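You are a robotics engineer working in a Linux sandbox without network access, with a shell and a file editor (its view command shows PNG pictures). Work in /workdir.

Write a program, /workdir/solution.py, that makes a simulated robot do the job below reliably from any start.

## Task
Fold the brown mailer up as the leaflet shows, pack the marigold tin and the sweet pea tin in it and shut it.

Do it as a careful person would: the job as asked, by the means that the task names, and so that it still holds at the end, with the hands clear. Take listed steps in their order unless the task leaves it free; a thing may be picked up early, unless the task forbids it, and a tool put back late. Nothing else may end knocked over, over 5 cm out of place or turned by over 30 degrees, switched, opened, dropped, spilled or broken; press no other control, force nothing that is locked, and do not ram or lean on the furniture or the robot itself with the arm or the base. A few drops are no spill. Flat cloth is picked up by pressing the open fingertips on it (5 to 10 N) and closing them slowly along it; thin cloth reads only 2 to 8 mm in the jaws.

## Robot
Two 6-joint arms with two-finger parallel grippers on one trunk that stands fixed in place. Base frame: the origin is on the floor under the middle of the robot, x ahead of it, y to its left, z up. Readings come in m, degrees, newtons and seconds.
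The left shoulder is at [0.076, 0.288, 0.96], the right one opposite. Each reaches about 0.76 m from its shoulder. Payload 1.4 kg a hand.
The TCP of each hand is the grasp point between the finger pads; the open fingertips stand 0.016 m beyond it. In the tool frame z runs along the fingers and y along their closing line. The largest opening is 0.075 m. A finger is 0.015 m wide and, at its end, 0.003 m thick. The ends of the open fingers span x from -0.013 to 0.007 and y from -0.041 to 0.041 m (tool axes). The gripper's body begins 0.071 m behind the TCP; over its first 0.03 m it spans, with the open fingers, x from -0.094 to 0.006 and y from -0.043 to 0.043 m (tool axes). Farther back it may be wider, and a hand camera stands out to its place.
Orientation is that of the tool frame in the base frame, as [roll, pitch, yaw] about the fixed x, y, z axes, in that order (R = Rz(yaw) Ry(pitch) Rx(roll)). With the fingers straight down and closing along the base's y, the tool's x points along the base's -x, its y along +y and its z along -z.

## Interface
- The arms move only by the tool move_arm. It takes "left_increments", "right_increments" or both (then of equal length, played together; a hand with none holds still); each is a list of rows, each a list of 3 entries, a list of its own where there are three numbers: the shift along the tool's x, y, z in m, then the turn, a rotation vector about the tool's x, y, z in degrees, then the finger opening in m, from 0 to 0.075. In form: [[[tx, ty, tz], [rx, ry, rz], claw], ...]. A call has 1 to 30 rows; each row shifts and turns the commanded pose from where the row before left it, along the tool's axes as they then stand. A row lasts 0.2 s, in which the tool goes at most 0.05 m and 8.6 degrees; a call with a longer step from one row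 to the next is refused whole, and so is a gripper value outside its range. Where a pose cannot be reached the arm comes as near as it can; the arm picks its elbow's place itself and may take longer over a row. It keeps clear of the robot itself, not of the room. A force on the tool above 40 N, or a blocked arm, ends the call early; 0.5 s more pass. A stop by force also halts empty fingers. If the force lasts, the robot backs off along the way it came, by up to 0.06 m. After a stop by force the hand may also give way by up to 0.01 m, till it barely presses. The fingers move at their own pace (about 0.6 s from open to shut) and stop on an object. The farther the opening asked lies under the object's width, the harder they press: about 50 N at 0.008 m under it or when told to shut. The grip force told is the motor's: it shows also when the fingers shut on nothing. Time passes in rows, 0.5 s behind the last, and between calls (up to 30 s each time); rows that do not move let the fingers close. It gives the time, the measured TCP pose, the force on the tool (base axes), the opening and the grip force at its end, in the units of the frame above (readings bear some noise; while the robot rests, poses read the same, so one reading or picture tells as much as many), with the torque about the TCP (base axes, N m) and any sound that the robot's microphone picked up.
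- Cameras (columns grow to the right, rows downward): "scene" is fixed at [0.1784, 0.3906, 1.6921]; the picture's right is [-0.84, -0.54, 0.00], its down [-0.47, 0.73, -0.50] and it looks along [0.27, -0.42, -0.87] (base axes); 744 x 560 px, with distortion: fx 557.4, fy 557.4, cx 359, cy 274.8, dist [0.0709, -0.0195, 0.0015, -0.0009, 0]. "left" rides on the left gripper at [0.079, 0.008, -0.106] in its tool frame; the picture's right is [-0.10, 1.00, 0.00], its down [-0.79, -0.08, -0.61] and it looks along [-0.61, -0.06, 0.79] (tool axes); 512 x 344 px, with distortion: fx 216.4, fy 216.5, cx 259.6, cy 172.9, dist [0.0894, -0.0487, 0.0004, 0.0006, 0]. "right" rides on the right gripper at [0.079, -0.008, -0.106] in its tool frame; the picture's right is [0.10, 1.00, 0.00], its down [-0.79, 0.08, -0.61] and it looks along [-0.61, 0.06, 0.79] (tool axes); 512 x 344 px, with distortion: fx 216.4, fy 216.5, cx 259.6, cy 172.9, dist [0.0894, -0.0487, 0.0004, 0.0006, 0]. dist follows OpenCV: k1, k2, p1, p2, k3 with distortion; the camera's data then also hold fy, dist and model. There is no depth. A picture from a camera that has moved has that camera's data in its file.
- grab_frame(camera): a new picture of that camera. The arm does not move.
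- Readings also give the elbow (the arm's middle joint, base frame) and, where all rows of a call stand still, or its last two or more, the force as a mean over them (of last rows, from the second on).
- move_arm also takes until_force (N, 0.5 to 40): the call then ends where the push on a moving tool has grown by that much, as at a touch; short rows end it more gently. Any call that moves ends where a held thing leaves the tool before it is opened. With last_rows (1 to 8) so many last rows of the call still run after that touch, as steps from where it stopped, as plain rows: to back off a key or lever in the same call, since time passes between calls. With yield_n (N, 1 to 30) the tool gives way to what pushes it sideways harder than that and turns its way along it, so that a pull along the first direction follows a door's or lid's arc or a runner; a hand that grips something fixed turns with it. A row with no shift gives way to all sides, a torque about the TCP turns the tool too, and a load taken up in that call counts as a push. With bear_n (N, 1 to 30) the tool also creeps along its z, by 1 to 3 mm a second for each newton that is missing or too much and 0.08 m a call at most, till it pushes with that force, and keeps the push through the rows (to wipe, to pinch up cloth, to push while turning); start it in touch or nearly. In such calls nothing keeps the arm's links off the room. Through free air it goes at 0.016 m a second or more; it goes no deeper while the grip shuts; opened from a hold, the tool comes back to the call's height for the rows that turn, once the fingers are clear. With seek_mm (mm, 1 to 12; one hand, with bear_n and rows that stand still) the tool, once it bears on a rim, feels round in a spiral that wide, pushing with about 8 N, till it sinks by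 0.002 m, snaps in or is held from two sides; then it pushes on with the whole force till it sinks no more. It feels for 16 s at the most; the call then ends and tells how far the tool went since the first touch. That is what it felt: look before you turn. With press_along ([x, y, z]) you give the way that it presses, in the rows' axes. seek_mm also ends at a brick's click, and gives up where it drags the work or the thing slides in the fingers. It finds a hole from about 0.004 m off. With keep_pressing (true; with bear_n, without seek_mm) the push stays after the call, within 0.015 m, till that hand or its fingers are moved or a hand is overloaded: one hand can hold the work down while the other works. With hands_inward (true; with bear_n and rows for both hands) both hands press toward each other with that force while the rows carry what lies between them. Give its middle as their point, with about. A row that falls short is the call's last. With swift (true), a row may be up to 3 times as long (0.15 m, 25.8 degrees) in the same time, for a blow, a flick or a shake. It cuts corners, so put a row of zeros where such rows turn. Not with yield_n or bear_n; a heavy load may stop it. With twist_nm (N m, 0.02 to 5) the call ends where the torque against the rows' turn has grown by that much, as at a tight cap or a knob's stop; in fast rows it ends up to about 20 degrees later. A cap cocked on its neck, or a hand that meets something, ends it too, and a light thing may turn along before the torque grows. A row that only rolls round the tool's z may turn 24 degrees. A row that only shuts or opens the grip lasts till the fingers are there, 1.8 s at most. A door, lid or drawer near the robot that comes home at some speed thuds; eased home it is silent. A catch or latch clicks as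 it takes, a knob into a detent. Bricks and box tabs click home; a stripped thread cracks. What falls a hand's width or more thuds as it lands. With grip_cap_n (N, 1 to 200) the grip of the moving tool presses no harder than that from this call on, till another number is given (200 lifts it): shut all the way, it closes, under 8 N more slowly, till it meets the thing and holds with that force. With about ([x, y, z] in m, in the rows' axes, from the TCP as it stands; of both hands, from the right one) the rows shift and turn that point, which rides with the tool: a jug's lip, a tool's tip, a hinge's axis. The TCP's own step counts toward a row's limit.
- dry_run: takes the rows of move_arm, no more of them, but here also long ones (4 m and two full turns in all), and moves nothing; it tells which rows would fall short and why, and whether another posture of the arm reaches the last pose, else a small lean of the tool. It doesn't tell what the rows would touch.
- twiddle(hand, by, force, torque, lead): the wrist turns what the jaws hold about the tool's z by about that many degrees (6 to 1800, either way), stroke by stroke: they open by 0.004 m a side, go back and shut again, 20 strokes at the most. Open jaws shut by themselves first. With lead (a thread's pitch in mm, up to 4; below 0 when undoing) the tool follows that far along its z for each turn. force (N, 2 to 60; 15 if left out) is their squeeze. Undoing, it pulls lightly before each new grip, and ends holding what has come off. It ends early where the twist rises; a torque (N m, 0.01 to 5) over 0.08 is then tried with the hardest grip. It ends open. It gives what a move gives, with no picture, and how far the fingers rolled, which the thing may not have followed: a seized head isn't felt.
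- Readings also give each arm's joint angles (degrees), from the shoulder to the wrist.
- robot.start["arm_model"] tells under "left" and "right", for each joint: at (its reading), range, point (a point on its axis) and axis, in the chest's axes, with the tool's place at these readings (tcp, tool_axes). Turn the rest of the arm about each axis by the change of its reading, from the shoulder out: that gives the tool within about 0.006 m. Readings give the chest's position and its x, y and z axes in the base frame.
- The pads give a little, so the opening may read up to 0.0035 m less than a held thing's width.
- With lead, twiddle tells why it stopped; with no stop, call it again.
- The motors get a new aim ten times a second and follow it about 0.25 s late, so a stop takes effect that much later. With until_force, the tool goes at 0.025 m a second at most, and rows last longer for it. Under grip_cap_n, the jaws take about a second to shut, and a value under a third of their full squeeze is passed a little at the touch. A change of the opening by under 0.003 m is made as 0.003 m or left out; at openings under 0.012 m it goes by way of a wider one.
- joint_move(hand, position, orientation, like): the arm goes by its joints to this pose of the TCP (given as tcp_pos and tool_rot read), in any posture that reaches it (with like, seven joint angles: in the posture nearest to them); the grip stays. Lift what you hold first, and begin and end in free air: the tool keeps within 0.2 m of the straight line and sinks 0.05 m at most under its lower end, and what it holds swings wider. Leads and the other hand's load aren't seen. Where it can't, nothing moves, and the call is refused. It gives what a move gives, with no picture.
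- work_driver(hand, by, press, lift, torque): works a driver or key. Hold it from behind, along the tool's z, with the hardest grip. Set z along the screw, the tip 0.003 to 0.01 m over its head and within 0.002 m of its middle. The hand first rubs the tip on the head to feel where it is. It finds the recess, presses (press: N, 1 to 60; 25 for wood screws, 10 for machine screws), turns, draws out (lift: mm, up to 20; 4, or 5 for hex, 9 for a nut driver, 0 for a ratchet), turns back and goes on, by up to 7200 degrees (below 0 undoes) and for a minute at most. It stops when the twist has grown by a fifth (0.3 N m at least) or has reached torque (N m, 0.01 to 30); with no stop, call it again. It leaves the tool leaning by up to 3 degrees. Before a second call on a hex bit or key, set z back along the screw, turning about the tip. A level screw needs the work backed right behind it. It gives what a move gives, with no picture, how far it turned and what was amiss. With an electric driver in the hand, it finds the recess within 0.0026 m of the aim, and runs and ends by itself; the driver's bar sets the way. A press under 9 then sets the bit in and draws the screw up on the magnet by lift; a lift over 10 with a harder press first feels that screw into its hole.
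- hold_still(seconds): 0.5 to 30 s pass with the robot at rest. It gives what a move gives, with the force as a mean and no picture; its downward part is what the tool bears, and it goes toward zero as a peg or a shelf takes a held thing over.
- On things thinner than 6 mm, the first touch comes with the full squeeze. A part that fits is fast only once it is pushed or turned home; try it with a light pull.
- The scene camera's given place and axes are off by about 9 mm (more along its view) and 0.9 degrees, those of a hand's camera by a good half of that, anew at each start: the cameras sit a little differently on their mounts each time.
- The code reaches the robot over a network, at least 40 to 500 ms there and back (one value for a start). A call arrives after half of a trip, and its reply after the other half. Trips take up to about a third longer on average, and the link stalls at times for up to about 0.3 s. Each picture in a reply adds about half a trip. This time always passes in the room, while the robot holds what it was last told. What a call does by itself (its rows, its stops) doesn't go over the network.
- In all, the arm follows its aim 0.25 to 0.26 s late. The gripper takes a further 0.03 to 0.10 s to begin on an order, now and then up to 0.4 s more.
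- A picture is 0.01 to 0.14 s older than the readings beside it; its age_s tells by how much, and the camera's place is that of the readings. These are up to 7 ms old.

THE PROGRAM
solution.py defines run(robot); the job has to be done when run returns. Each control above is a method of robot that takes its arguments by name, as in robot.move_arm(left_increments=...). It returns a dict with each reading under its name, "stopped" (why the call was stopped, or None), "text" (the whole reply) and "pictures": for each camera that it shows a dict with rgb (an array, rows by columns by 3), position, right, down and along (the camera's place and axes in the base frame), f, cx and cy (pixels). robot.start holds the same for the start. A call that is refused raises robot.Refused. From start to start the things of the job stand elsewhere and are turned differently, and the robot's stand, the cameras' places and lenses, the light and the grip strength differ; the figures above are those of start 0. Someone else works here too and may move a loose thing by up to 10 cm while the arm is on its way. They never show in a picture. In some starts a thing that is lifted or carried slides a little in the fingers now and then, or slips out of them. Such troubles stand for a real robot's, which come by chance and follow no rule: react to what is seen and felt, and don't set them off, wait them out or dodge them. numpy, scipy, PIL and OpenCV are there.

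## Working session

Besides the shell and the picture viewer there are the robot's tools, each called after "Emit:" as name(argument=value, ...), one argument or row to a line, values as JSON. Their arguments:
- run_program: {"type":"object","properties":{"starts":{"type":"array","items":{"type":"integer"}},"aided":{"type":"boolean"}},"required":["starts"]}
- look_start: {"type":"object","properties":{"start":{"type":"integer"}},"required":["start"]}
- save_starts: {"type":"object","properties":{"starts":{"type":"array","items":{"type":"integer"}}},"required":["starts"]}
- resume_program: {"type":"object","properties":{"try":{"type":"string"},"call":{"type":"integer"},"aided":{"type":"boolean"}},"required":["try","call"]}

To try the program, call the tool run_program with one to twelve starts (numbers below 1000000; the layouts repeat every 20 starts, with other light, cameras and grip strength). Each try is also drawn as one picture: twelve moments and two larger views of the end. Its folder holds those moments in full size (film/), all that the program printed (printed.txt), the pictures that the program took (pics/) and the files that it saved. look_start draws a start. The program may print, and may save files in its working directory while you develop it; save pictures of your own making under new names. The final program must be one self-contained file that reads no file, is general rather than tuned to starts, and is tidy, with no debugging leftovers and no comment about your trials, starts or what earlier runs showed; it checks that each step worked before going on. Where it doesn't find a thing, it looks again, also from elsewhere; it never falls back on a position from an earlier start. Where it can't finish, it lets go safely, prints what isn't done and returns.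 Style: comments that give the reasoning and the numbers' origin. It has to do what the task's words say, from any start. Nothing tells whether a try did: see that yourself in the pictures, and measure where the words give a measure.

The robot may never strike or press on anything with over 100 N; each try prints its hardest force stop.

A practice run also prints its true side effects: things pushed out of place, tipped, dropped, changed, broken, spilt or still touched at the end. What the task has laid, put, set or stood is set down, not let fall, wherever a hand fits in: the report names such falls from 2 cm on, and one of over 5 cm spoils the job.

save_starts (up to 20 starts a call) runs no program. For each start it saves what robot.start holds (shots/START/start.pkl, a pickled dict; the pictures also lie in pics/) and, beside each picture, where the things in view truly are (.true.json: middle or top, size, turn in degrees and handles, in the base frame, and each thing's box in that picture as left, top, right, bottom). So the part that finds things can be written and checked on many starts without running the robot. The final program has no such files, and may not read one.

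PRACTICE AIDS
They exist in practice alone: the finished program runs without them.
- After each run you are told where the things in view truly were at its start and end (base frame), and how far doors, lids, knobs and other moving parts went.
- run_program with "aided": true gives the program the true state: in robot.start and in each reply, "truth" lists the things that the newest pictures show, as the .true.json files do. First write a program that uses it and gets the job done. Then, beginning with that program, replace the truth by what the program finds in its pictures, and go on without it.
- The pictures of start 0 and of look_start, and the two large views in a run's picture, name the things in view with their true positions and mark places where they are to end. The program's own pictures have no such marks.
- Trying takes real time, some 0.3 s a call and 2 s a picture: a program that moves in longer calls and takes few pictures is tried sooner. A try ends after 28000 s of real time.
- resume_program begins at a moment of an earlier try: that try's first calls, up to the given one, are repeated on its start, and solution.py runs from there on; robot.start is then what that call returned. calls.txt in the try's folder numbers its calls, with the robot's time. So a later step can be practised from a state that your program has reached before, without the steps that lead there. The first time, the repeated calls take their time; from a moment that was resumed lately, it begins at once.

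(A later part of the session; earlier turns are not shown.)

```bash
cd /workdir; cat src/l_watch.py src/l_xsurvey.py src/e_state.py src/e_things.py
```

```text
def sightings(arm, target, distances):
    """Tool poses that have the target above the fingers in the hand's picture: from all round, in all rolls."""
    camera = arm.mount @ pose(0 * Z, turn(X, 18))
    axes = np.array([turn(Z, way) @ turn(Y, 180 - slant) @ turn(Z, roll)
                     for way in range(0, 360, 30) for slant in (10, 27, 44) for roll in range(0, 360, 30)])
    return np.concatenate([pose(target - distance * axes[:, :, 2], axes) @ inverse(camera) for distance in distances])


class Watcher(Bench):
    """Takes the pictures, and keeps what is known of the box up to date."""

    def __init__(self, robot):
        super().__init__(robot)
        self.scene, self.casts = camera_pose(robot.start["pictures"]["scene"]), {}
        self.doubts = dict(scene=(15, 1.5), left=(15, 4), right=(15, 4))      # in mm and degrees, till calibrated
        self.trail = []         # where else the box may have been left on a slide
        self.locked = {}        # the folds that the latched side walls hold

    def look(self, camera):
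        picture, arm = self.robot.grab_frame(camera=camera)["pictures"][camera], self.arms.get(camera)
        if arm:     # the picture comes with a fresher reading of the arm's pose
            arm.q = arm.chain.solve(camera_pose(picture) @ inverse(arm.given_mount), arm.q)[0]
        parts = [BEAM_POINTS] + [part for each in self.arms.values() for part in each.parts(each is not arm)]
        view = View(picture, arm.pose() @ arm.mount if arm else self.scene, self.doubts[camera], parts, self.casts.get(camera))
        self.casts[camera], view.name = view.cast, camera
        view.discount(lambda spots: np.all([spots[:, 0] > self.edge, np.linalg.norm(spots[:, :2] - (350, 100), axis=1) < 650] +
                                           [thing.beside(spots) > 12 for thing in self.things.values()], 0))
        return view

    def look_at(self, target, arms=None, distances=(300, 370, 450), liking=lambda arm, poses: 0, room=35):
        """Takes a picture from the best of the poses in reach: near, liked, and not far from where the arm is."""
        choices = []
        for arm in arms or self.arms.values():
            poses = sightings(arm, target, distances)
            slack = arm.slack(poses)
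            poses, slack = poses[slack > 2], slack[slack > 2]
            far = np.linalg.norm((poses @ arm.mount)[:, :3, 3] - target, axis=1)
            way = abs(arm.chain.rough(poses)[0] - arm.aim) @ vec(1, 1, 1, 0.5, 0.5, 0.2)
            merits = np.minimum(slack, 8) - far / 20 - way / 40 + liking(arm, poses)
            choices += [(merit, arm, T) for merit, T in zip(merits, poses)]
        rooms = {arm: self.room_for(arm, 75) for arm in self.arms.values()}
        for _, arm, T in sorted(choices, key=lambda choice: -choice[0]):
            if rooms[arm](T[None]) > room and apply(T, HAND_CORNERS)[:, 2].min() > TABLE + 50:
                with suppress(NoWay):
                    self.travel(arm, T, 75)
                    return arm, self.look(arm.hand)
        raise Trouble("no hand can get a view")

    def look_round(self, shape, points, views):
        """One more view of these points of the box: from where they are least hidden, and well off the views so far."""
        target = (points.min(0) + points.max(0)) / 2

        def liking(arm, poses):
            eyes, which = np.unique(np.round((poses @ arm.mount)[:, :3, 3]), axis=0, return_inverse=True)
            shown = np.array([1 - (shape.hits(eye, points) < -1.2).any(0).mean() for eye in eyes])
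            near = cdist(eyes - target, [view.camera[:3, 3] - target for view in views] + [Z], "cosine").min(1)
            return (25 * shown + np.minimum(np.degrees(np.arccos(1 - near)), 55) / 3)[which]

        return self.look_at(target, None, (260, 320, 400), liking)[1]

    def inspect(self):
        """Finds out how the box lies and is folded: as it was, or as one of the guesses has it, or in between."""
        self.angles = {**{name: 0 for guess in self.guesses for name in guess}, **self.angles}
        changes = {name: abs(angle - self.angles[name]) for guess in self.guesses[:1] for name, angle in guess.items()}
        worked = {name for name, change in changes.items() if change > 14 or change == max(changes.values())}
        states = [Shape(self.box, {**self.angles, **guess, **self.locked}) for guess in [*self.guesses, {}]]
        shown = [k for k, name in enumerate(NAMES) if name in worked or not worked]
        points, views = states[0].points[np.isin(EDGE_PANEL[states[0].used], shown)], []
        for searches in (SEARCHES[2:], SEARCHES[1:], SEARCHES):
            for _ in range(2):
                views.append(self.look_round(states[0], points[::len(points) // 40 + 1], views))
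                self.park(self.arms[views[-1].name])
            views.append(self.look("scene"))
            box = max([self.box, *self.trail], key=lambda box: Shape(box, states[0].angles).score(views))
            _, shape, fitted = max((estimate(Shape(box, state.angles), views, worked, self.locked, searches) for state in states),
                                   key=itemgetter(0))
            if agreement(shape, fitted)[0] > 0.55:
                self.box, self.angles, self.guesses, self.trail = shape.box, {**shape.angles, **self.locked}, [], []
                return
            worked, views = set(self.angles), views[-3:]
        raise Trouble("the pictures do not show how the box stands")

    def aim_at_box(self, arm):
        """A hand's own camera tells best where the box is for that hand."""
        doubt = [5, 5, 2] + [2 if name in self.angles and name not in self.locked else 1e-3 for name in HINGES]
        shape, _, views = fit(Shape(self.box, self.angles), [self.look(arm.hand)], doubt, (16, 12, 8, 5, 3, 2, 2))
        share, count = agreement(shape, views)
        if share > 0.5:
            self.box = shape.box
        elif count > 40 and share < 0.35:
            raise Trouble("the box is not where it was")


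class Surveyor(Watcher):
    """Finds what is on the table, and measures the robot against the flat blank."""

    def __init__(self, robot):
        super().__init__(robot)
        self.packed = {}        # where in the box each tin has been seen

    def survey(self):
        for _ in range(3):
            self.find_blank()
            views = self.measure_arms()
            if views:
                return self.find_things(views)
        raise Trouble("the pictures of the flat mailer do not agree with each other")

    def measure_arms(self):
        """Calibrates both arms and the scene camera. Returns the views, or None if the blank was moved meanwhile."""
        shots, touches, views = [], [], []
        for arm in self.arms.values():
            self.park(arm.partner)
            postures = [arm.chain.home]
            for distances in [(340, 420)] * 2 + [(210, 260, 340)] * 6:
                views += self.add_shot(arm, distances, postures, shots)
                self.box, misses = calibrate(shots, touches, self.box)
            if sum(shot[0] is arm and miss < 6 for shot, miss in zip(shots, misses)) < 5 or sum(np.greater(misses, 6)) > 2:
                return None
            shots = list(compress(shots, np.less(misses, 6)))
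            touches.append(self.touch(arm))
            self.box = calibrate(shots, touches, self.box)[0]
        for arm in self.arms.values():
            self.park(arm)
            self.doubts[arm.hand] = (1, 0.25)
        for view in views:
            view.camera = self.box @ view.camera
        seen = self.camera_on_blank(self.look("scene"))
        if seen:
            self.scene, self.doubts["scene"] = self.box @ seen[0], (4, 0.4)
        return views

    def find_things(self, views):
        """The table's edge, the leaflet beyond the blank, and the tins on their board."""
        x, y, _ = placement(self.box)
        views.append(self.look("scene"))
        self.edge = find_edge(views, (x, y))
        leaflet = find_leaflet(views[-1:], (x + 300, y, 0))
        if leaflet is None:
            leaflet = find_leaflet([self.look_at(vec(x + 250, y, TABLE + 60), distances=(450, 520))[1]], (x + 300, y, 0))
        if leaflet is not None:
            self.things["leaflet"] = Thing(leaflet @ pose(200 * X), vec(200, 220), 4, 280, 0.5)
        for name in TINS:
            self.seek_tin(name, views[-1:])
        a, b = (self.things[name].place[:2, 3] for name in TINS)
        self.things["board"] = Thing(placed(*(a + b) / 2, angle_of(*b - a) + 90), vec(55, 100), 0, BOARD)
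        self.note_board(self.look_at(vec(*(a + b) / 2, TABLE))[1])

    def note_board(self, view):
        board = self.things.get("board")
        place = board and find_board([view], placement(board.place))
        if place is not None:
            board.place = place

    def note_tin(self, name, view, near, span):
        """Looks for a tin round a place; it stands on the board, unless it is seen off it, or in the box."""
        foot, place = BOARD, find_tin(name, [view], near, span, BOARD)
        if place is not None and "board" in self.things and self.things["board"].beside(place[:3, 3]) > 0:
            foot, place = 0, find_tin(name, [view], place[:2, 3], 24, 0)
        if place is None:
            return None
        self.things[name], spot = Thing(place, vec(0, 0), TIN_RADIUS, foot + TIN_HEIGHT), apply(inverse(self.box), place[:3, 3])
        self.packed.pop(name, None)
        if (abs(spot[:2]) < (60, 33)).all():       # the inside, less a tin's radius, and 7 mm for what is seen amiss
            self.packed[name] = spot
            del self.things[name]
        return place[:3, 3]

    def seek_tin(self, name, views):
        """Finds a tin roughly in these views or in new ones from all over the table, and then from close by."""
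        far = (self.look_at(vec(max(x, self.edge + 150), y, TABLE), distances=(400, 460))[1]
               for x, y in product((350, 520), (-150, -350, 100, 350)))
        for view in chain(views, far):
            near = self.note_tin(name, view, (self.edge + 250, 0), 480)
            if near is not None:
                view = self.look_at(near + 30 * Z, distances=(230, 300, 400), liking=lambda arm, poses: -20 * (poses @ arm.mount)[:, 2, 2])[1]
                self.note_board(view)
                if self.note_tin(name, view, near[:2], 60) is not None:
                    return
            self.things.pop(name, None)
            self.packed.pop(name, None)
        raise Trouble(f"the {name} is nowhere to be seen")

    def find_blank(self):
        views = [self.look("scene")]
        for arm in self.arms.values():
            self.park(arm)
        for x, y in ((330, 150), (330, 400), (330, -150), (450, 100)):
            arm, view = self.look_at(vec(x, y, TABLE), distances=(400, 460), liking=lambda arm, poses: -poses[:, 0, 3] / 20)
            views += [view, self.look("scene")]
            self.park(arm)
            place = search(views, lambda view: view.card, FLAT, (380, 100, 0), (210, 420, 174), (21, 21, 12))[0]
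            found = [self.blank_in(view, place) for view in views]
            place, share = max(found, key=lambda pair: pair[1])
            if share > 0.6:
                self.box = placed(*place)
                # Till the leaflet is found, the hands keep to this side of the blank's far end.
                self.things["leaflet"] = Thing(placed(place[0] + 500, place[1], 0), vec(300, 600), 0, 330, 0.3)
                return
        raise Trouble("the mailer is nowhere to be seen")

    def blank_in(self, view, near):
        """Where one view has the blank, and the share of it that it shows there."""
        for spans, steps in (((64, 64, 16), (8, 8, 4)), ((9, 9, 4), (3, 3, 1))):
            near, share = search([view], lambda view: view.card, FLAT, near, spans, steps)
        return near, share

    def camera_on_blank(self, view):
        """The view's camera in the blank's frame and the covariance of that, or None if it does not show the blank."""
        place, share = self.blank_in(view, placement(self.box))
        view.camera = self.box @ inverse(placed(*place)) @ view.camera
        shape, covariance, (view,) = fit(Shape(self.box, {}), [view], FIXED, (30, 30, 24, 18, 14, 10, 7, 5, 3, 2, 2))
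        agreed, count = agreement(shape, [view])
        if share > 0.25 and agreed > 0.6 and count > 50:
            return inverse(self.box) @ view.camera, covariance[-6:, -6:]
        return None

    def add_shot(self, arm, distances, postures, shots):
        """Looks at the blank in a posture that differs as much as may be from the earlier ones.
        Returns the view, if it is any good, with its camera in the blank's frame."""
        unlike = lambda arm, poses: cdist(*(q * vec(1, 1, 1, 1, 1, 0.35) for q in (arm.chain.rough(poses)[0], postures))).min(1) / 3
        view = self.look_at(apply(self.box, 30 * Y), [arm], distances, unlike)[1]
        postures.append(arm.q)
        seen = self.camera_on_blank(view)
        if seen:
            # The joints' play adds about 1 mm and 0.3 degrees to what the picture leaves open.
            weights = np.linalg.inv(np.linalg.cholesky(seen[1] + np.diag(np.repeat((1, 0.3), 3) ** 2)))
            marks = fingertip_marks(arm.gap)
            pixels = [find_fingertip(view.picture, near) for near in project(view.picture, arm.mount, marks)]
            found = [pixel is not None for pixel in pixels]
            shots.append((arm, arm.q, seen[0], weights, marks[found], np.reshape(list(compress(pixels, found)), (-1, 2)), view.picture))
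            view.camera = seen[0]
        return [view] if seen else []

    def touch(self, arm):
        """Sets the shut fingertips lightly on the card, which tells their length."""
        stroke = floor_hold(product((-110, 0, 110), (-30, 30)))
        plan = Step({}, stroke, hands=[arm.hand]).plan(self.box, self, -100)
        if not plan:
            raise Trouble(f"the {arm.hand} hand cannot reach the mailer")
        grip = plan[1]
        grip.come()
        grip.play("near", step=20, free=True)
        arm.settle()
        grip.play([Key(CARD * Z, force=-4 * Z)], step=3)
        touch = arm, arm.q, apply(inverse(grip.chosen), apply(grip.chosen, 16 * Z) * [1, 1, 0])
        grip.play("away", step=10)
        return touch


# Ever finer searches for the box's x, y and yaw: how far each goes either way, and in what steps.
SEARCHES = [((260, 400, 180), (20, 20, 12)), ((120, 120, 40), (12, 12, 8)), ((24, 24, 8), (4, 4, 2)), ((4, 4, 2), (1, 1, 1))]
STRAY = 0.15    # what it costs a fold, in well seen edge samples, to be a degree off the expected
FIXED = np.full(3 + len(HINGES), 1e-3)


def swung(shape, views, name, changes):
    """Tries one fold at other angles; the outer panels swing along, or keep their heading."""
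    children = [child for child in shape.angles if PANELS[child][0] == name and np.array_equal(PANELS[child][2], PANELS[name][2])]
    tried = [(change, {name: shape.angles[name] + change, **{child: shape.angles[child] - change for child in kept}})
             for change in changes for kept in ([[], children] if children and change else [[]])]
    shapes = [(change, Shape(shape.box, {**shape.angles, **folds})) for change, folds in tried]
    return max(shapes, key=lambda pair: pair[1].score(views) - STRAY * abs(pair[0]))[1]


def estimate(expected, views, worked, locked, searches):
    """The state near the expected one that the views bear out best: its merit, its shape, and the views set right.

    A fit that looks far for its edges finds folds that have moved, but may also drag them to false edges. So one that
    only sets the cameras right competes with it, and the winner's folds are tried elsewhere: far off, if they were `worked`.
    """
    def fitted(shape, views, doubt, reaches):
        shape, _, views = fit(shape, views, doubt, reaches)
        return shape.score(views) - STRAY * sum(abs(shape.angles[name] - angle) for name, angle in expected.angles.items()), shape, views

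    marks = thinned(card_points(expected.angles, RIMS), 20), 1
    place = narrow_down(views, lambda view: view.evidence, marks, placement(expected.box), *searches)[0]
    shape = max(expected, Shape(placed(*place), expected.angles), key=lambda shape: shape.score(views))
    free = [name for name in HINGES if name in shape.angles and name not in locked]
    doubt = [8, 8, 3] + [1e-3 if name not in free else 10 if name in worked and "top" not in name else 4 for name in HINGES]
    still = fitted(shape, views, np.r_[doubt[:3], FIXED[3:]], (10, 7, 5, 3))
    best = max(fitted(*still[1:], doubt, (3, 2, 2)), fitted(shape, views, doubt, (10, 7, 5, 3, 2, 2)), key=itemgetter(0))
    for names, changes in ((worked, range(-48, 49, 8)), (free, range(-12, 13, 4)), (free, (-6, -3, 0, 3, 6))):
        shape = best[1]
        for name in free:
            if name in names and "top" not in name:     # the top is too narrow to tell its fold from the next
                shape = swung(shape, best[2], name, changes)
        best = max(best, fitted(shape, best[2], doubt, (5, 3, 2, 2)), key=itemgetter(0))
    return best


def agreement(shape, views):
    """The share of the edges that the views have where this state puts them, and how many could be judged."""
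    clear, weight = np.hstack([shape.edges(view, 2)[3:] for view in views])
    return clear @ weight / (weight.sum() + 1), weight.sum()


TINS = ("marigold tin", "sweet pea tin")


def ring(radius, height, count=16):
    return np.array([(radius * cos(a), radius * sin(a), height) for a in np.arange(count) * 360 / count])


def pattern(inside, outside):
    """Points for `search`, with signs that make a perfect match come to 1 in each view."""
    count = len(inside) + len(outside)
    return np.vstack([inside, outside]), np.repeat((count / len(inside), -count / len(outside)), (len(inside), len(outside)))


def narrow_down(views, image, marks, place, *stages):
    for spans, steps in stages:
        place, share = search(views, image, marks[0], place, spans, steps, marks[1])
    return place, share


def lid_colour(name, view):
    """The marigold's lid is orange, which is redder than card or yellow cloth; the sweet pea's is purple."""
    if name == "marigold tin":
        return np.clip((view.warmth - 0.75) / 0.2, 0, 1) * np.clip((view.redness - 0.3 * view.warmth) / 0.08, 0, 1)
    return np.clip((view.redness - 0.42 * view.warmth - 0.14) / 0.12, 0, 1) * (view.warmth < 0.25) * (view.light > -1.7)


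def find_tin(name, views, near, span, foot):
    """A lid shows as a ring of colour round its white label. Returns the tin's place, or None."""
    marks = pattern(ring(23, foot + TIN_HEIGHT - 2), ring(38, foot + TIN_HEIGHT - 4))
    place, share = narrow_down(views, lambda view: lid_colour(name, view), marks, (*near, 0), ((span, span, 0), (4, 4, 1)))
    marks = pattern(ring(24, foot + TIN_HEIGHT - 4, 40), ring(29, foot + TIN_HEIGHT - 4, 40))
    finer = narrow_down(views, lambda view: lid_colour(name, view), marks, place, ((5, 5, 0), (0.5, 0.5, 1)))[0]
    return placed(*finer) if share > 0.33 else None


def find_board(views, near):
    """The 110 x 200 mm board under the tins, by its card-coloured rim; None if that does not show."""
    rim = lambda u, v: [(a * u, b * v, BOARD) for a, b in product(np.linspace(-1, 1, 7), repeat=2) if 1 in (abs(a), abs(b))]
    place, share = narrow_down(views, lambda view: view.card / 2, pattern(rim(48, 93), rim(66, 111)), near,
                               ((104, 104, 36), (8, 8, 6)), ((6, 6, 4), (2, 2, 2)))
    return placed(*place) if share > 0.45 else None


def find_leaflet(views, near):
    """The middle of the leaflet's foot, or None. The sheet is 434 mm wide and leans back by 30 degrees;
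    its nine drawings, 138 mm apart and 88 above each other, are darker than the paper between them."""
    on_sheet = lambda spots: [((up + b) * sin(30), across + a, (up + b) * cos(30))
                              for across in (-138, 0, 138) for up in (50, 138, 226) for a, b in spots]
    marks = pattern(on_sheet(list(product((-18, 0, 18), (-14, 4)))), on_sheet([(-62, -24), (62, -24), (-62, 8), (62, 8), (50, 36)]))
    place, share = narrow_down(views, lambda view: -np.clip(view.light, -0.8, 0.6) * view.known, marks, near,
                               ((150, 210, 32), (15, 21, 8)), ((15, 18, 6), (5, 6, 2)))
    return placed(*place) if share > 0.2 else None


def find_edge(views, blank):
    """The x of the table's near edge: the line before the blank's middle where most views change from smooth grey."""
    xs, ys = blank[0] - np.arange(80, 230, 2.0), np.arange(-350, 351, 10.0)
    best = 0, xs[0]
    for slant in np.arange(-0.06, 0.061, 0.01):
        spots, total = grid(xs, blank[1] + ys, TABLE) + np.outer(slant * ys, X), 0
        for view in views:
            light, warmth, known = (read_at(image, view.pixels(spots + vec(-4, 4, 12)[:, None, None, None] * X))
                                    for image in (view.light, view.warmth, view.known))
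            step = np.minimum(abs(np.diff(light, axis=0)) + 2 * abs(np.diff(warmth, axis=0)), 0.25)
            total += ((step[0] - step[1]) * (known.min(0) > 0.9) * (abs(warmth[1]) < 0.12) * (warmth[0] < 0.35)).sum(1)
        best = max(best, (total.max(), xs[total.argmax()] + 150 * abs(slant)))
    return best[1] if best[0] > 4 else xs[0]
```

```bash
cd /workdir; cat src/b_arm.py src/c_model.py src/z1.py src/x_dev.py src/t1.py; cat ck.py
```

```text
JOINTS = [0, 1, 3, 4, 5, 6]     # the third of the seven readings is a dummy without range


class Chain:
    """An arm's kinematics, from the model that the robot hands over."""

    def __init__(self, start, hand):
        model = start["arm_model"][hand]
        chest = pose(1000 * np.array(start["chest position"]), np.array(start["chest axes"]).T)
        self.home = np.array(model["at"])[JOINTS]
        self.limits = np.array(model["range"])[JOINTS] + [4, -4]      # the robot stops some degrees short
        self.points = apply(chest, 1000 * np.array(model["point"])[JOINTS])
        self.axes = np.array([unit(chest[:3, :3] @ a) for a in np.array(model["axis"])[JOINTS]])
        axes = Rotation.from_matrix(chest[:3, :3] @ np.array(model["tool_axes"]).T).as_matrix()
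        self.tool = pose(apply(chest, 1000 * np.array(model["tcp"])), axes)
        T, points, axes = self.links(vec(0, 0, 0, 0, 90, 0))      # the arm stretched straight up
        self.upright = np.array(points)
        self.sense = axes[0][2]         # the left arm counts its first, fifth and sixth joint the other way round
        self.wrist = apply(inverse(T), vec(*self.upright[5, :2], self.upright[4, 2]))

    def links(self, q):
        """The tool's pose, and a point and the direction of each joint's axis."""
        R, p, points, axes = np.eye(3), np.zeros(3), [], []
        for point, axis, angle in zip(self.points, self.axes, np.moveaxis(q - self.home, -1, 0)):
            points.append(R @ point + p)
            axes.append(R @ axis)
            R = R @ turn(axis, angle)
            p = points[-1] - R @ point
        return pose(p, R) @ self.tool, points, axes

    def forward(self, q):
        return self.links(q)[0]

    def jacobian(self, q):
        """The tool's pose, and its shift (mm) and turn (degrees) per degree of each joint."""
        T, points, axes = self.links(q)
        return T, np.vstack([np.radians(np.cross(axes, T[:3, 3] - points)).T, np.transpose(axes)])

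    def rough(self, poses):
        """Joint angles for many poses at once, in closed form, and how many degrees the elbow is from straight."""
        foot, shoulder, elbow, forearm, wrist = self.upright[:5]
        R = poses[..., :3, :3]
        x, y, z = np.moveaxis(poses[..., :3, 3] + R @ self.wrist - vec(*foot[:2], shoulder[2]), -1, 0)
        heading = angle_of(x, y)
        across = R[..., 1, :] * cos(heading)[..., None] - R[..., 0, :] * sin(heading)[..., None]
        pitch = angle_of(R[..., 2, 2], R[..., 0, 2] * cos(heading) + R[..., 1, 2] * sin(heading)) % 360
        out = np.hypot(x, y) - (shoulder - foot)[0] - (wrist - forearm)[2] * sin(pitch)
        up = z - (wrist - forearm)[2] * cos(pitch)
        a, b = np.linalg.norm(elbow - shoulder), np.linalg.norm(forearm - elbow)
        stretch = (out ** 2 + up ** 2 - a * a - b * b) / (2 * a * b)
        bend = np.degrees(np.arccos(np.clip(stretch, -1, 1)))
        q2 = angle_of(up, out) - angle_of(a + b * cos(bend), b * sin(bend))
        q3 = bend - angle_of((forearm - elbow)[2], (forearm - elbow)[0])
        side, roll = -np.degrees(np.arcsin(np.clip(across[..., 2], -1, 1))), angle_of(across[..., 1], across[..., 0])
        q = np.stack([self.sense * heading, q2, q3, pitch - q2 - q3, 90 + self.sense * side, self.sense * roll], -1)
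        return q, bend - 100 * np.maximum(stretch - 1, 0)

    def balls(self, poses):
        """Middles of the balls round wrist and forearm. The wrist's motors stand out in the arm's plane, not the hand's."""
        wrist = poses[..., :3, 3] + poses[..., :3, :3] @ self.wrist
        ahead = (wrist - self.upright[0]) * [1, 1, 0]
        ahead /= np.linalg.norm(ahead, axis=-1, keepdims=True)
        pitch = angle_of(poses[..., 2, 2], (poses[..., :3, 2] * ahead).sum(-1))[..., None]
        along, outward = sin(pitch) * ahead + cos(pitch) * Z, sin(pitch) * Z - cos(pitch) * ahead
        foot, shoulder, top = self.upright[:3]
        lift = self.rough(poses)[0][..., 1:2]
        elbow = vec(*foot[:2], shoulder[2]) + (shoulder - foot)[0] * ahead + (top - shoulder)[2] * (sin(lift) * ahead + cos(lift) * Z)
        forearm = np.linspace(wrist - 74 * along, elbow, 5)
        return np.stack([wrist + 45 * outward, wrist + 78 * outward, *forearm], -2)

    def solve(self, goal, q, limits=(-360, 360)):
        """Joint angles for a pose, and by how much they miss it (a degree counts as 3 mm)."""
        weight = vec(1, 1, 1, 3, 3, 3)
        for _ in range(50):
            T, J = self.jacobian(q)
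            miss = difference(T, goal) * weight
            if np.linalg.norm(miss) < 0.02:
                break
            J = J * weight[:, None]
            step = np.linalg.solve(J.T @ J + 0.005 * np.eye(6), J.T @ miss)
            q = np.clip(q + step * min(1, 20 / abs(step).max()), *limits)
        return q, np.linalg.norm(miss)


def halt_in(reply):
    """Why a move has ended early, if it has."""
    return reply["stopped"] or next((text for key, text in reply.items() if "out of reach" in key), None)


class Arm:
    """One arm, moved by where its fingers truly are.

    Each joint is a spring behind a dead band of friction. So the command leads every joint by that
    dead band in the way it has to go, and further by the wind-up that a wanted push takes.
    """

    STIFFNESS = np.radians(vec(80, 80, 80, 10, 10, 10))     # N m per degree: read torque over lag

    def __init__(self, robot, hand):
        self.robot, self.hand = robot, hand
        self.chain = Chain(robot.start, hand)
        self.offset = np.zeros(6)       # true joint angles less the read ones
        self.clicks, self.partner, self.refused = 0, None, []
        self.read(robot.start)
        self.take_command(self.told)
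        self.unsure = True
        self.lead = {way: way * vec(0.2, 0.7, 0.5, 0.3, 0.35, 0.4) for way in (-1, 1)}
        self.opening = 75.0
        self.extra = 0.0
        self.load = np.zeros((0, 3))    # points of a carried thing, in the tool's frame
        self.mount = self.given_mount = inverse(self.told) @ camera_pose(robot.start["pictures"][hand])

    def read(self, reply):
        get = lambda name: np.array(reply[f"{self.hand}_{name}"], float)
        told = pose(1000 * get("tcp_pos"), Rotation.from_euler("xyz", get("tool_rot"), degrees=True).as_matrix())
        self.q = self.chain.solve(told, get("joint angles")[JOINTS])[0]      # finer than the joints' readings
        self.told = told
        self.clicks += str(reply.get("heard")).count("click")
        if any(key.startswith(self.hand) and "out of reach" in key for key in reply):
            self.refused = self.refused[-2:] + [self.q]
        self.force, self.torque = get("wrist_force"), get("torque")
        self.gap, self.grip = 1000 * float(get("opening")), float(get("grasp_force"))

    def pose(self):
        return self.chain.forward(self.q + self.offset)

    def goal(self):
        return self.chain.forward(self.aim + self.offset)

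    def joints_for(self, T, near):
        q, miss = self.chain.solve(T, near + self.offset, self.chain.limits.T + self.offset)
        return q - self.offset, miss

    def slack(self, poses, push=0):
        """Degrees that the tightest joint has to spare at each pose. Nearness to the robot's beam counts alike,
        and so does nearness to a posture that the robot has refused."""
        q, bend = self.chain.rough(poses)
        q = q - self.offset
        slack = np.minimum(np.minimum(q - self.chain.limits[:, 0], self.chain.limits[:, 1] - q).min(1), (bend - 20) / 2)
        near = (slack > -10) & ((poses[:, 0, :3] @ GUARD[:, :3].T).min(1) + poses[:, 0, 3] < 260)
        read, joints, _ = self.chain.links(q[near])
        hand = off_beam(guard_at(read)) - GUARD[:, 3]
        # It is the command that is guarded, and for a push that is wound up by some 1.6 mm to the newton.
        slack[near] = np.minimum(slack[near], (np.minimum(hand.min(1), off_beam(joints[3]) - 55) - 5 - 1.6 * push) / 2)
        return np.min([slack] + [abs(q - refused).max(1) - 6 for refused in self.refused], 0)

    def parts(self, with_camera):
        """The arm as convex parts, as they hide things in a picture."""
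        T, joints, _ = self.chain.links(self.q + self.offset)
        spine = np.vstack([np.linspace(a, b, 8) for a, b in zip(joints[:4], joints[1:5])])
        links = [np.vstack([a + 52 * SPHERE, b + 52 * SPHERE]) for a, b in zip(spine, spine[1:])]
        return links + [apply(T, part) for part in hand_parts(self.gap)[:None if with_camera else -1]]

    def balls_in(self, frame, T):
        return apply(inverse(frame), self.chain.balls(frame @ T))

    def command_for(self, q, push):
        lead = np.where(self.way > 0, self.lead[1], self.lead[-1]) * abs(self.way)
        J = self.chain.jacobian(q)[1]
        torque = np.degrees(J[:3].T) @ push[:3] / 1000 + J[3:].T @ push[3:]
        return self.chain.forward(q + lead + torque / self.STIFFNESS)

    def orders_to(self, T, gap, force, step, swing):
        """The (command, opening) pairs that lead to a pose where the fingertips exert a force."""
        orders, last = [], self.goal()
        push = np.r_[force, np.cross(16 * T[:3, 2], force) / 1000]
        count = max(pieces(last, T, step + 0.05, swing + 0.05), int(np.linalg.norm(push - self.push) / 3))
        for k in range(1, count + 1):
            q, miss = self.joints_for(nudge(last, difference(last, T) * k / count), self.aim)
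            if miss > 2:
                raise Trouble(f"the {self.hand} arm cannot reach its place")
            self.way = np.where(abs(q - self.aim) > 0.03, np.sign(q - self.aim), self.way)
            self.aim = q
            between = float(self.opening + (gap - self.opening) * k / count)
            orders.append((self.command_for(q, self.push + (push - self.push) * k / count), between))
        self.opening, self.push = float(gap), push
        return orders

    def move(self, path, opening=None, force=(0, 0, 0), step=30, swing=7, free=False, **options):
        """Follows poses in rows of at most `step` and `swing`; `opening` and `force` may be given per pose."""
        path, before = [path] if isinstance(path, np.ndarray) else path, self.q
        openings = np.broadcast_to(self.opening if opening is None else opening, len(path))
        stations = zip(path, openings, np.broadcast_to(force, (len(path), 3)))
        self.send([order for station in stations for order in self.orders_to(*station, step, swing)], options, min(45, 1.3 * step))
        if free:
            self.learn(before)

    def move_together(self, stations):
        """Moves this arm and the other in step; each station gives a (pose, force) for either."""
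        arms, rows = (self, self.partner), []
        for station in stations:
            ways = [(arm.command, arm.orders_to(T, arm.opening, force, 45, 8)[-1][0]) for arm, (T, force) in zip(arms, station)]
            count = max(pieces(*way, 20, 5) for way in ways)
            rows += [[arm.row_to(nudge(a, difference(a, b) * k / count), arm.opening) for arm, (a, b) in zip(arms, ways)]
                     for k in range(1, count + 1)]
        for k in range(0, len(rows), 30):
            reply = self.robot.move_arm(**{f"{arm.hand}_increments": list(own) for arm, own in zip(arms, zip(*rows[k:k + 30]))})
            for arm in arms:
                arm.read(reply)
            if halt_in(reply):
                for arm in arms:
                    arm.take_command(arm.told)
                    arm.unsure = True
                raise Trouble(f"the arms stopped: {halt_in(reply)}")

    def row_to(self, T, gap):
        row, self.command = inverse(self.command) @ T, T
        return [(row[:3, 3] / 1000).tolist(), to_rotvec(row[:3, :3]).tolist(), gap / 1000]

    def posture(self, T):
        q, miss = self.joints_for(T, self.chain.rough(T)[0] - self.offset)
        if miss > 1:
            raise Trouble(f"the {self.hand} arm cannot reach its place")
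        return q

    def between(self, first, last):
        """Poses along a move by the joints, which stay within their ranges on the way."""
        count = int(abs(last - first).max() / 4) + 1
        return [self.chain.forward(self.offset + q) for q in np.linspace(first, last, count + 1)[1:]]

    def travel(self, T, opening=None):
        self.move(self.between(self.aim, self.posture(T)), opening, step=45, swing=8, free=True)

    def send(self, orders, options, step=45):
        """Plays (command, opening) pairs as rows, within the 50 mm and 8.6 degrees that a row may have."""
        for _ in range(len(orders) // 10 + 5):
            orders = [(nudge(a, difference(a, b) * k / count), gap)
                      for a, (b, gap) in zip([self.command] + [T for T, _ in orders], orders)
                      for count in [pieces(a, b, step, 8)] for k in range(1, count + 1)]
            rows = [self.row_to(*order) for order in orders[:30]]
            reply = self.robot.move_arm(**{f"{self.hand}_increments": rows}, **options)
            self.read(reply)
            halt = halt_in(reply)
            # Card that gives way between the fingers is reported as a lost thing; that is no reason to stop.
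            lost = re.search(r"row (\d+).*left the tool", halt or "")
            if reply["stopped"]:
                self.partner.recover(reply)
            if halt:
                self.command, self.unsure = self.told, True
                if not lost:
                    break
            orders = orders[int(lost[1]) - 1 if lost else 30:]
            if not orders:
                return
        self.take_command(self.command)
        raise Trouble(f"the {self.hand} arm stopped: {halt}")

    def recover(self, reply):
        """A stop of the other arm also sets this one's command to where it is, which ends a push; so push anew."""
        self.read(reply)
        wanted, self.command, self.unsure = self.command, self.told, True
        if self.push.any():
            self.send([(wanted, self.opening)], {}, 15)
        else:
            self.take_command(self.told)

    def take_command(self, T):
        self.command, self.aim = T, self.chain.solve(T, self.q)[0]
        self.way, self.push = np.zeros(6), np.zeros(6)

    def make_sure(self):
        """A stop leaves the command only roughly known; a move by the joints, in free air, sets it exactly."""
        if self.unsure:
            T = self.chain.forward(self.aim)
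            angles = Rotation.from_matrix(T[:3, :3]).as_euler("xyz", degrees=True)
            self.read(self.robot.joint_move(hand=self.hand, position=(T[:3, 3] / 1000).tolist(),
                                            orientation=angles.tolist(), like=np.insert(self.aim, 2, 0).tolist()))
            self.take_command(T)
            self.unsure = False

    def learn(self, before):
        """After a move through free air, what a joint trails its command by is its dead band."""
        lag = self.chain.solve(self.command, self.q)[0] - self.q
        for k in np.nonzero((self.q - before) * self.way > 0.1)[0]:
< truncated lines 275-295 >
...      # height of the table top
CARD = 1.6          # thickness of the card
TIN_RADIUS, TIN_HEIGHT, BOARD = 26.5, 26.0, 11.0     # the tins, and the thickness of the board under them


def placed(x, y, yaw):
    return pose(vec(x, y, TABLE), turn(Z, yaw))


def placement(T):
    return vec(T[0, 3], T[1, 3], angle_of(T[0, 0], T[1, 0]))


def mirrored(outline):
    return [(-u, v) for u, v in outline[::-1]]


def blank_panels():
    """Name -> (parent, a point of the crease, the crease's axis, outline), all in the flat blank.

    The box's frame has u along the long side (to the right, seen from the front), v from the front
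    toward the lid and w up; its origin is on the table under the middle of the floor.
    """
    notch = [(11 * cos(a), -105.4 + 11 * sin(a)) for a in range(180, -1, -36)]
    tuck = [(73.6, 209.8), (73.4, 238), (68.6, 250.5), (57, 257.4)]
    panels = {
        "floor": (None, None, None, [(-85.7, -53.5), (85.7, -53.5), (85.7, 53.5), (-85.7, 53.5)]),
        "front": ("floor", (0, -53.5), -X, [(83.4, -105.4), (83.4, -53.5), (-83.4, -53.5), (-83.4, -105.4)] + notch),
        "back": ("floor", (0, 53.5), X, [(-83.4, 53.5), (83.4, 53.5), (83.4, 105.4), (-83.4, 105.4)]),
        "lid": ("back", (0, 105.4), X, [(-78, 105.4), (78, 105.4), (78, 209.8), (-78, 209.8)]),
        "tuck": ("lid", (0, 209.8), X, tuck + mirrored(tuck)),
    }
    ear = [(83.4, 55.3), (132.8, 55.3), (132.8, 88.3), (109.6, 102), (83.4, 104.4)]
    inner = [(142.7, 51.3), (193.3, 48.4), (193.3, 38.5), (195.1, 36.5), (195.1, 20), (193.3, 18)]
    right = {
        "back ear": ("back", 83.4, ear),
        "front ear": ("front", 83.4, [(u, -v) for u, v in ear[::-1]]),
        "outer": ("floor", 85.7, [(85.7, -54.2), (137.8, -54.2), (137.8, 54.2), (85.7, 54.2)]),
        "top": ("{} outer", 137.8, [(137.8, -53), (142.7, -52), (142.7, 52), (137.8, 53)]),
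        "inner": ("{} top", 142.7, [(u, -v) for u, v in inner] + inner[::-1]),
        "wing": ("lid", 78, [(78, 108), (85, 110), (95, 115.5), (107.3, 128.3), (121.7, 152.5), (121.7, 190.7), (78, 206.2)]),
    }
    for side, sign in (("right", 1), ("left", -1)):
        for name, (parent, u, outline) in right.items():
            panels[f"{side} {name}"] = (parent.format(side), (sign * u, 0), -sign * Y,
                                        outline if sign > 0 else mirrored(outline))
    return panels


PANELS = blank_panels()


def panel_poses(angles):
    """Where each panel's part of the flat blank is taken by these fold angles (missing ones are flat)."""
    poses = {}
    for name, (parent, point, axis, _) in PANELS.items():
        if parent is None:
            poses[name] = np.eye(4)
        else:
            R, p = turn(axis, angles.get(name, 0)), vec(*point, CARD / 2)
            poses[name] = poses[parent] @ pose(p - R @ p, R)
    return poses


def corners(name):
    outline = np.array(PANELS[name][3], float)
    return np.c_[outline, np.full(len(outline), CARD / 2)]


def along_rim(name, pitch):
    rim = corners(name)
    return np.vstack([np.linspace(a, b, int(np.linalg.norm(b - a) / pitch) + 1, endpoint=False)
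                      for a, b in zip(rim, np.roll(rim, -1, 0))])


def all_over(name):
    rim = corners(name)[:, :2].astype(np.float32)
    inside = [(u, v, CARD / 2) for u, v in product(*(np.arange(min(c) + 4, max(c), 9) for c in rim.T))
              if cv2.pointPolygonTest(rim, (float(u), float(v)), False) > 0]
    return np.vstack([along_rim(name, 6), np.reshape(inside, (-1, 3))])


RIMS = {name: along_rim(name, 18) for name in PANELS}
GRIDS = {name: all_over(name) for name in PANELS}


def card_points(angles, points=GRIDS):
    return np.vstack([apply(T, points[name]) for name, T in panel_poses(angles).items()])


def thinned(points, pitch=5):
    return points[np.unique(np.round(points / pitch) @ vec(1, 1e3, 1e6), return_index=True)[1]]


FLAT = thinned(card_points({}), 22)


def on_panel(name, angles, u, v, off=0):
    """A point `off` the panel's outer face, and the way in which a push there folds it."""
    T = panel_poses(angles)[name]
    return apply(T, (u, v, -off)), T[:3, 2]




import time, traceback
class W: pass
TN={'front':'front wall','back':'back wall','lid':'lid','tuck':'tuck flap'}
for s_ in('left','right'): TN.update({s_+' outer':s_+' outer wall',s_+' top':s_+' wall top',s_+' inner':s_+' inner wall',s_+' wing':s_+' lid wing',s_+' front ear':s_+' front ear',s_+' back ear':s_+' back ear'})
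def short(n): return ''.join(w[0] for w in n.split() if w!='the')
LOG=[]
def say(*a): LOG.append(' '.join(map(str,a)))
def ints(v): return ','.join('%.0f'%x for x in v)
_agree=agreement
def agreement(*a): W.agree=r=_agree(*a); return r
_choose=Stroke.choose
class Dev(Job):
    HELP=True; ev=[]; K=None; last={}; stop=None; cks=()
    def mock(B): return hasattr(type(B.robot.r),'mock')
    def aided(B): return 'brown mailer' in B.robot.truth
    def true(B): R=B.robot; return B.K@R.box(),{n:R.truth[t]['now'] for n,t in TN.items() if t in R.truth}
    def look(B,camera):
        v=Job.look(B,camera); B.robot.pics[-1].update(camera=v.camera,doubt=B.doubts[camera],cast=v.cast); return v
    def survey(B):
        Job.survey(B)
        if B.mock(): B.edge=B.box[0,3]-125
        B.K=B.box@inverse(B.robot.box()) if B.aided() else None
        say('survey',B.robot.n,ints(placement(B.box)),'edge %.0f'%B.edge,*[short(n)+' '+ints(placement(t.place)) for n,t in B.things.items()],'scene',B.doubts['scene'][0])
    def event(B,kind,f):
        e=dict(kind=kind,box=B.box,angles=dict(B.angles),guesses=list(B.guesses),trail=list(B.trail),locked=dict(B.locked),things=deepcopy(B.things),edge=B.edge,first=len(B.robot.pics),n=B.robot.n,task=B.task); B.ev.append(e); bad=None
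        try: f()
        except Trouble as t: bad=t
        e.update(last=len(B.robot.pics),got=(B.box,dict(B.angles)),agree=W.agree,true=B.true() if B.K is not None else None); return e,bad
    def inspect(B):
        if B.mock():
            M=B.robot.r; M.box=B.box; M.angles.update(B.guesses[0] if B.guesses else {}); B.clicked|=set(SIDES); B.angles={**M.angles,**B.locked}; B.guesses=[]; B.trail=[]
            return
        e,bad=B.event('inspect',lambda:Job.inspect(B)); o=[]
        if e['true']:
            box,A=e['true']; d=placement(inverse(box)@B.box); err={n:B.angles.get(n,0)-a for n,a in A.items() if TN[n] in B.robot.now}
            for s_ in SIDES:
                if s_+' top' in err and s_+' inner' in err: err[s_+' inner']+=err.pop(s_+' top')
            o=['%s=%.0f'%(short(n),a) for n,a in A.items() if abs(a-B.last.get(n,0))>3 and not B.last.update({n:a})]+['|']+['%s%+.0f'%(short(n),x) for n,x in err.items() if abs(x)>5]
            if abs(d*[1,1,3]).max()>10: o.append('d'+ints(d))
            if B.robot.truth['brown mailer']['tilt']: o.append('TILT%s'%B.robot.truth['brown mailer']['tilt'])
            if B.HELP and not B.mock() and (bad or max(map(abs,err.values()),default=0)>12 or abs(d*[1,1,3]).max()>25):
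                o.append('HELP'); B.angles={n:a for n,a in A.items() if n in B.angles}|B.locked; B.guesses=[]; B.trail=[]; bad=None; B.box=box if abs(d*[1,1,3]).max()>12 else B.box
        else: o=['%s=%.0f'%(short(n),a) for n,a in B.angles.items() if abs(a-B.last.get(n,0))>4 and not B.last.update({n:a})]
        slid=haul(placement(e['box']),placement(B.box))
        say(' ',len(B.ev)-1,'%.2f'%W.agree[0]+'*'*((e['last']-e['first'])//3-1),*o,'slid%.0f'%slid if slid>12 else '')
        if bad: raise bad
    def aim_at_box(B,arm):
        if B.mock(): return
        e,bad=B.event('aim',lambda:Job.aim_at_box(B,arm)); d=haul(placement(e['box']),placement(B.box))
        if W.agree[0]<.5 or d>8: say('  aim',len(B.ev)-1,'%.2f/%.0f'%W.agree,'%.0f'%d)
        if bad and not(B.HELP and e['true'] and haul(placement(e['true'][0]),placement(B.box))<25): raise bad
    def slide_toward(B,goal): say('  to',ints(goal)); Job.slide_toward(B,goal)
    def note_tin(B,name,view,near,span):
        if B.mock() and B.task.startswith('pack') and span==120 and np.allclose(near,B.box[:2,3]): B.packed[name]=vec(72*TINS.index(name)-36,0,0); return
        r=Job.note_tin(B,name,view,near,span)
        if B.task: say('  tin',None if r is None else ints(B.packed.get(name,r)[:2]))
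        return r
    def attempt(B,task,later):
        B.task=task.name; R=B.robot; save_state(B); say('%d %s'%(R.n,short(task.name)))
        if B.stop and B.stop(task): raise KeyboardInterrupt
        try: Job.attempt(B,task,later)
        except Trouble as t: say('  !',str(t)[:110],[f.name for f in traceback.extract_tb(t.__traceback__)][2:5]); raise
    def begin(B,grip,holder=None):
        say('  '+grip.arm.hand[0],'%.0f'%np.degrees(np.arccos(-grip.G[2,2]))+'~%d'%B.leeway*bool(B.leeway)); return Job.begin(B,grip,holder)
def save_state(B):
    d={k:v for k,v in B.__dict__.items() if k not in('robot','arms','tasks','charts','stop','ev','survey')}; R=B.robot
    arms={h:{k:v for k,v in a.__dict__.items() if k not in('robot','chain','partner')}|{'chain':a.chain.__dict__} for h,a in B.arms.items()}
    d['things']={n:t.__dict__ for n,t in B.things.items()}; W.states[R.n]=pickle.dumps(dict(n=R.n,arms=arms,obj=d,truth=R.truth))
def thing(d): t=Thing.__new__(Thing); t.__dict__.update(d); return t
from copy import deepcopy
W.states={}
def make(robot):
    if 'CK' in globals():
        R,d=restore(robot); B=Dev.__new__(Dev); B.leeway=0; B.passed=set(); B.__dict__.update(d); B.robot=R; B.arms=R.arms; B.things={n:thing(t) for n,t in d['things'].items()}; B.charts={}; B.tasks=[]; B.list_tasks(); B.survey=lambda:None
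    else: R=Spy(robot); B=Dev(R); R.arms=B.arms; B.task=''; B.last={}
    B.ev=[]; return R,B
def run(robot):
    R,B=make(robot); t=time.process_time(); end='DONE'
    if 'setup' in globals(): setup(B)
    try:
        with redirect_stdout(io.StringIO()):
            try: B.finish()
            except (Trouble,robot.Refused) as e: end='STOP %s'%e
            B.stand_clear()
    except KeyboardInterrupt: end='halted'
    except Exception as e: end='CRASH %r %s'%(e,[(f.name,f.line[:80]) for f in traceback.extract_tb(e.__traceback__)][-3:])
    for e in B.ev: e['things']={n:t.__dict__ for n,t in e['things'].items()}
    R.save(); pickle.dump(B.ev,open('ev.pkl','wb')); pickle.dump(W.states,open('states.pkl','wb'))
    open('story.txt','w').write(''.join((' ;'+l[1:] if l[0]==' ' else '\n'+l).rstrip() for l in LOG).replace(';  ',';').replace('; ',';')+'\n'+end+'\n')
    print(end,R.n,'calls, cpu %.0f'%(time.process_time()-t),'again:',{short(k):len(v) for k,v in B.tried.items() if len(v)>1},'help',sum('HELP' in l for l in LOG))
import io
from contextlib import redirect_stdout
import pickle, base64, zlib
np.set_printoptions(precision=1, suppress=True, linewidth=200)
class Spy:
    def __init__(s, robot): s.r=robot; s.start=robot.start; s.Refused=robot.Refused; s.n=0; s.log=[]; s.pics=[]; s.truth={}; s.arms={}; s.note(robot.start); s.tag=''
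    def note(s, r):
        s.now={t['name'].replace('brown mailer ',''):t for t in r.get('truth') or []}; s.truth.update(s.now)
    def __getattr__(s, name):
        f=getattr(s.r,name)
        def g(**kw):
            r=f(**kw); s.n+=1; s.note(r)
            for l in r.get('text','').split('\n'):
                if any(w in l.lower() for w in('click','thud','sound','heard','crack')): say('  ['+l[:60].replace('heard: ','')+']')
            if name=='grab_frame':
                s.pics.append(dict(cam=kw['camera'],tag=s.tag,n=s.n,pic=r['pictures'][kw['camera']],truth=dict(s.truth),fresh=list(s.now),arms={h:dict(q=a.q.copy(),told=a.told.copy(),T=a.pose(),gap=a.gap,mount=getattr(a,'mount',None)) for h,a in s.arms.items()}))
            elif name!='dry_run':
                s.log.append(dict(n=s.n,name=name,kw={k:v for k,v in kw.items() if 'incr' not in k},hand=[k[:-11] for k in kw if 'incr' in k],cmd={h:a.command.copy() for h,a in s.arms.items()},aim={h:a.aim.copy() for h,a in s.arms.items()},way={h:a.way.copy() for h,a in s.arms.items()},r={k:v for k,v in r.items() if k not in('truth','text','pictures')}))
            return r
        return g
    def angles(s):
        return ' '.join('%s=%.0f'%(''.join(w[0] for w in n.split()),t['now']) for n,t in s.now.items() if 'now' in t and abs(t['now'])>.5)
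    def box(s):
        m=s.truth['brown mailer']; return pose([m['centre'][0]*1e3,m['centre'][1]*1e3,740],turn(Z,s.yaw()))
    def yaw(s):
        y=s.truth['brown mailer']['yaw']; ys=[y]
        for n,o in(('back wall',0),('front wall',180),('left outer wall',-90),('right outer wall',90),('lid',0),('tuck flap',0)):
            if n in s.now: a=s.now[n]['axis']; ys.append(y+(np.degrees(np.arctan2(a[1],a[0]))+o-y+180)%360-180)
        return np.median(ys)
    def save(s):
        pickle.dump(s.pics,open('log.pkl','wb')); pickle.dump(s.log,open('mov.pkl','wb'))
def hand(yaw=0, lean=(0,0)):
    return from_rotvec([-lean[1],lean[0],0])@turn(Z,yaw)@np.diag([-1.,1,-1])
def tip(p,R,pt=(0,0,16)): return pose(np.array(p,float)-R@np.array(pt,float),R)
def checkpoint(R,name,obj):
    arms={h:{k:v for k,v in a.__dict__.items() if k not in('robot','chain','partner')}|{'chain':a.chain.__dict__} for h,a in R.arms.items()}
    pickle.dump(dict(n=R.n,arms=arms,obj=obj,truth=R.truth),open('ck_%s.pkl'%name,'wb')); print('CK',name,R.n)
def restore(robot):
    ck=pickle.loads(zlib.decompress(base64.b64decode(CK))); R=Spy(robot); R.n=ck['n']; R.truth={**ck['truth'],**R.truth}
    for h,d in ck['arms'].items():
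        a=Arm.__new__(Arm); a.__dict__.update(d); a.robot=R; a.refused=getattr(a,'refused',[]); a.push=np.r_[a.push,0,0,0][:6]; a.chain=Chain.__new__(Chain); a.chain.__dict__.update(d['chain']); R.arms[h]=a
    R.arms['left'].partner=R.arms['right']; R.arms['right'].partner=R.arms['left']
    return R,ck['obj']
def snap(R,cam,tag=''):
    R.tag=tag; return R.grab_frame(camera=cam)['pictures'][cam]
import sys; OUT=sys.stdout
def report(B,grip,tag,names):
    R=B.robot; snap(R,'scene'); snap(R,grip.arm.hand); snap(R,grip.arm.partner.hand); box,A=B.true(); T=inverse(B.box)@grip.arm.pose(); G=inverse(B.box)@grip.arm.goal()
    print(tag,*['%s%.0f'%(short(n),A[n]) for n in names],'box',ints(placement(inverse(B.box)@box)),'off',ints(apply(T,16*Z)-apply(G,16*Z)),file=OUT)
def setup(B):
    def work(grip):
        N=('left front ear','front','left outer'); grip.play("near", step=15, free=True); grip.arm.settle(); report(B,grip,'near',N)
        ks=grip.stroke.runs['over']
        for k in range(0,len(ks)):
            grip.play(ks[k:k+1])
            if k<8 or k%2==0: report(B,grip,'%.0f'%(ks[k].angles[N[0]]-10),N)
        raise KeyboardInterrupt
    k=[t.name for t in B.tasks].index('fold the left front ear in'); B.tasks[k]=B.tasks[k]._replace(work=work)
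import sys,glob,pickle,zlib,base64
d=sorted(glob.glob(f'/workdir/runs/{sys.argv[1]}*'))[0]; S=pickle.load(open(d+'/states.pkl','rb'))
open('/workdir/src/y_ck.py','w').write('\nCK=%r\n'%base64.b64encode(zlib.compress(S[int(sys.argv[2])])).decode()); print(d)
```

```bash
cd /workdir; cat /tmp/c2.py; ls -t /tmp/*.py | head -5; cat dev/st.py | head -60
```

```text
exec(open('/workdir/dev/st.py').read())
def contact(name,angles,G,keys):
    o=[]
    for k in keys:
        a=k.angles[name]-10; T=k.frame@G; P=apply(T,np.array([(x,s*y,16-b) for b in np.arange(0,66,2) for s in(-1,1) for y in(np.interp(b,FLARE[0],FLARE[2]),) for x in np.linspace(7 if b>0 else 4,-np.interp(b,FLARE[0],FLARE[1]),6)]))
        L=apply(inverse(panel_poses({**angles,name:a})[name]),P); on=label_at(L)==NAMES.index(name); d=-L[on,2]; h=abs(L[on,1])-53.5
        o.append('%.0f:%s'%(a,'/'.join('%.0f'%d[(h>lo)&(h<=hi)].min(initial=99) for lo,hi in((0,16),(16,30),(30,55)))))
    print(' '.join(o))
for run,s,n,name in(('080_start17',17,354,'left front ear'),('080_start17',17,380,'left front ear'),('080_start0',0,344,'left front ear'),('080_start9',9,368,'left front ear'),('080_start17',17,427,'right front ear'),('080_start17',17,403,'right back ear')):
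    B=job_at(run,n,s)
    for a in B.arms.values(): a.refused=[]
    st=ear_step(name,B.angles); p=st.plan(B.box,B); G=p[1].chosen; print(n,name,'x',ints(10*G[:3,0]),'z',ints(10*G[:3,2])); contact(name,B.angles,G,st.stroke.runs['over'][1:9])
/tmp/c4.py
/tmp/c3.py
/tmp/c2.py
/tmp/e.py
/tmp/d3.py
exec(open('/workdir/dev/vis.py').read())
def job_at(path,n,s=17):
    S=pickle.load(open((path if path[0]=='/' else rdir(path))+'/states.pkl','rb')); ck=pickle.loads(S[n]); B=Job(Fake(s))
    for h,d in ck['arms'].items(): a=B.arms[h]; a.chain.__dict__.update(d.pop('chain')); a.__dict__.update(d)
    B.__dict__.update(ck['obj']); B.things={n:thing(t) for n,t in B.things.items()}; return B
def thing(d): t=Thing.__new__(Thing); t.__dict__.update(d); return t
def events(run): return pickle.load(open(rdir(run)+'/ev.pkl','rb'))
ints=lambda v:','.join('%.0f'%x for x in v)
def ev_views(run,k,_c={}):
    if run not in _c: _c[run]=(load(run),events(run))
    L,E=_c[run]; e=E[k]; s=int(run.split('start')[1]); A={h:Arm(Fake(s),h) for h in('left','right')}; V=[]
    things=[thing(t) for t in e['things'].values()]
    for l in L[e['first']:e['last']]:
        v=mkview(l,A,l.get('cast'),l.get('doubt')); v.name=l['cam']
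        v.discount(lambda spots: np.all([spots[:,0]>e['edge'],np.linalg.norm(spots[:,:2]-(350,100),axis=1)<650]+[t.beside(spots)>12 for t in things],0)); V.append(v)
    return e,V
```

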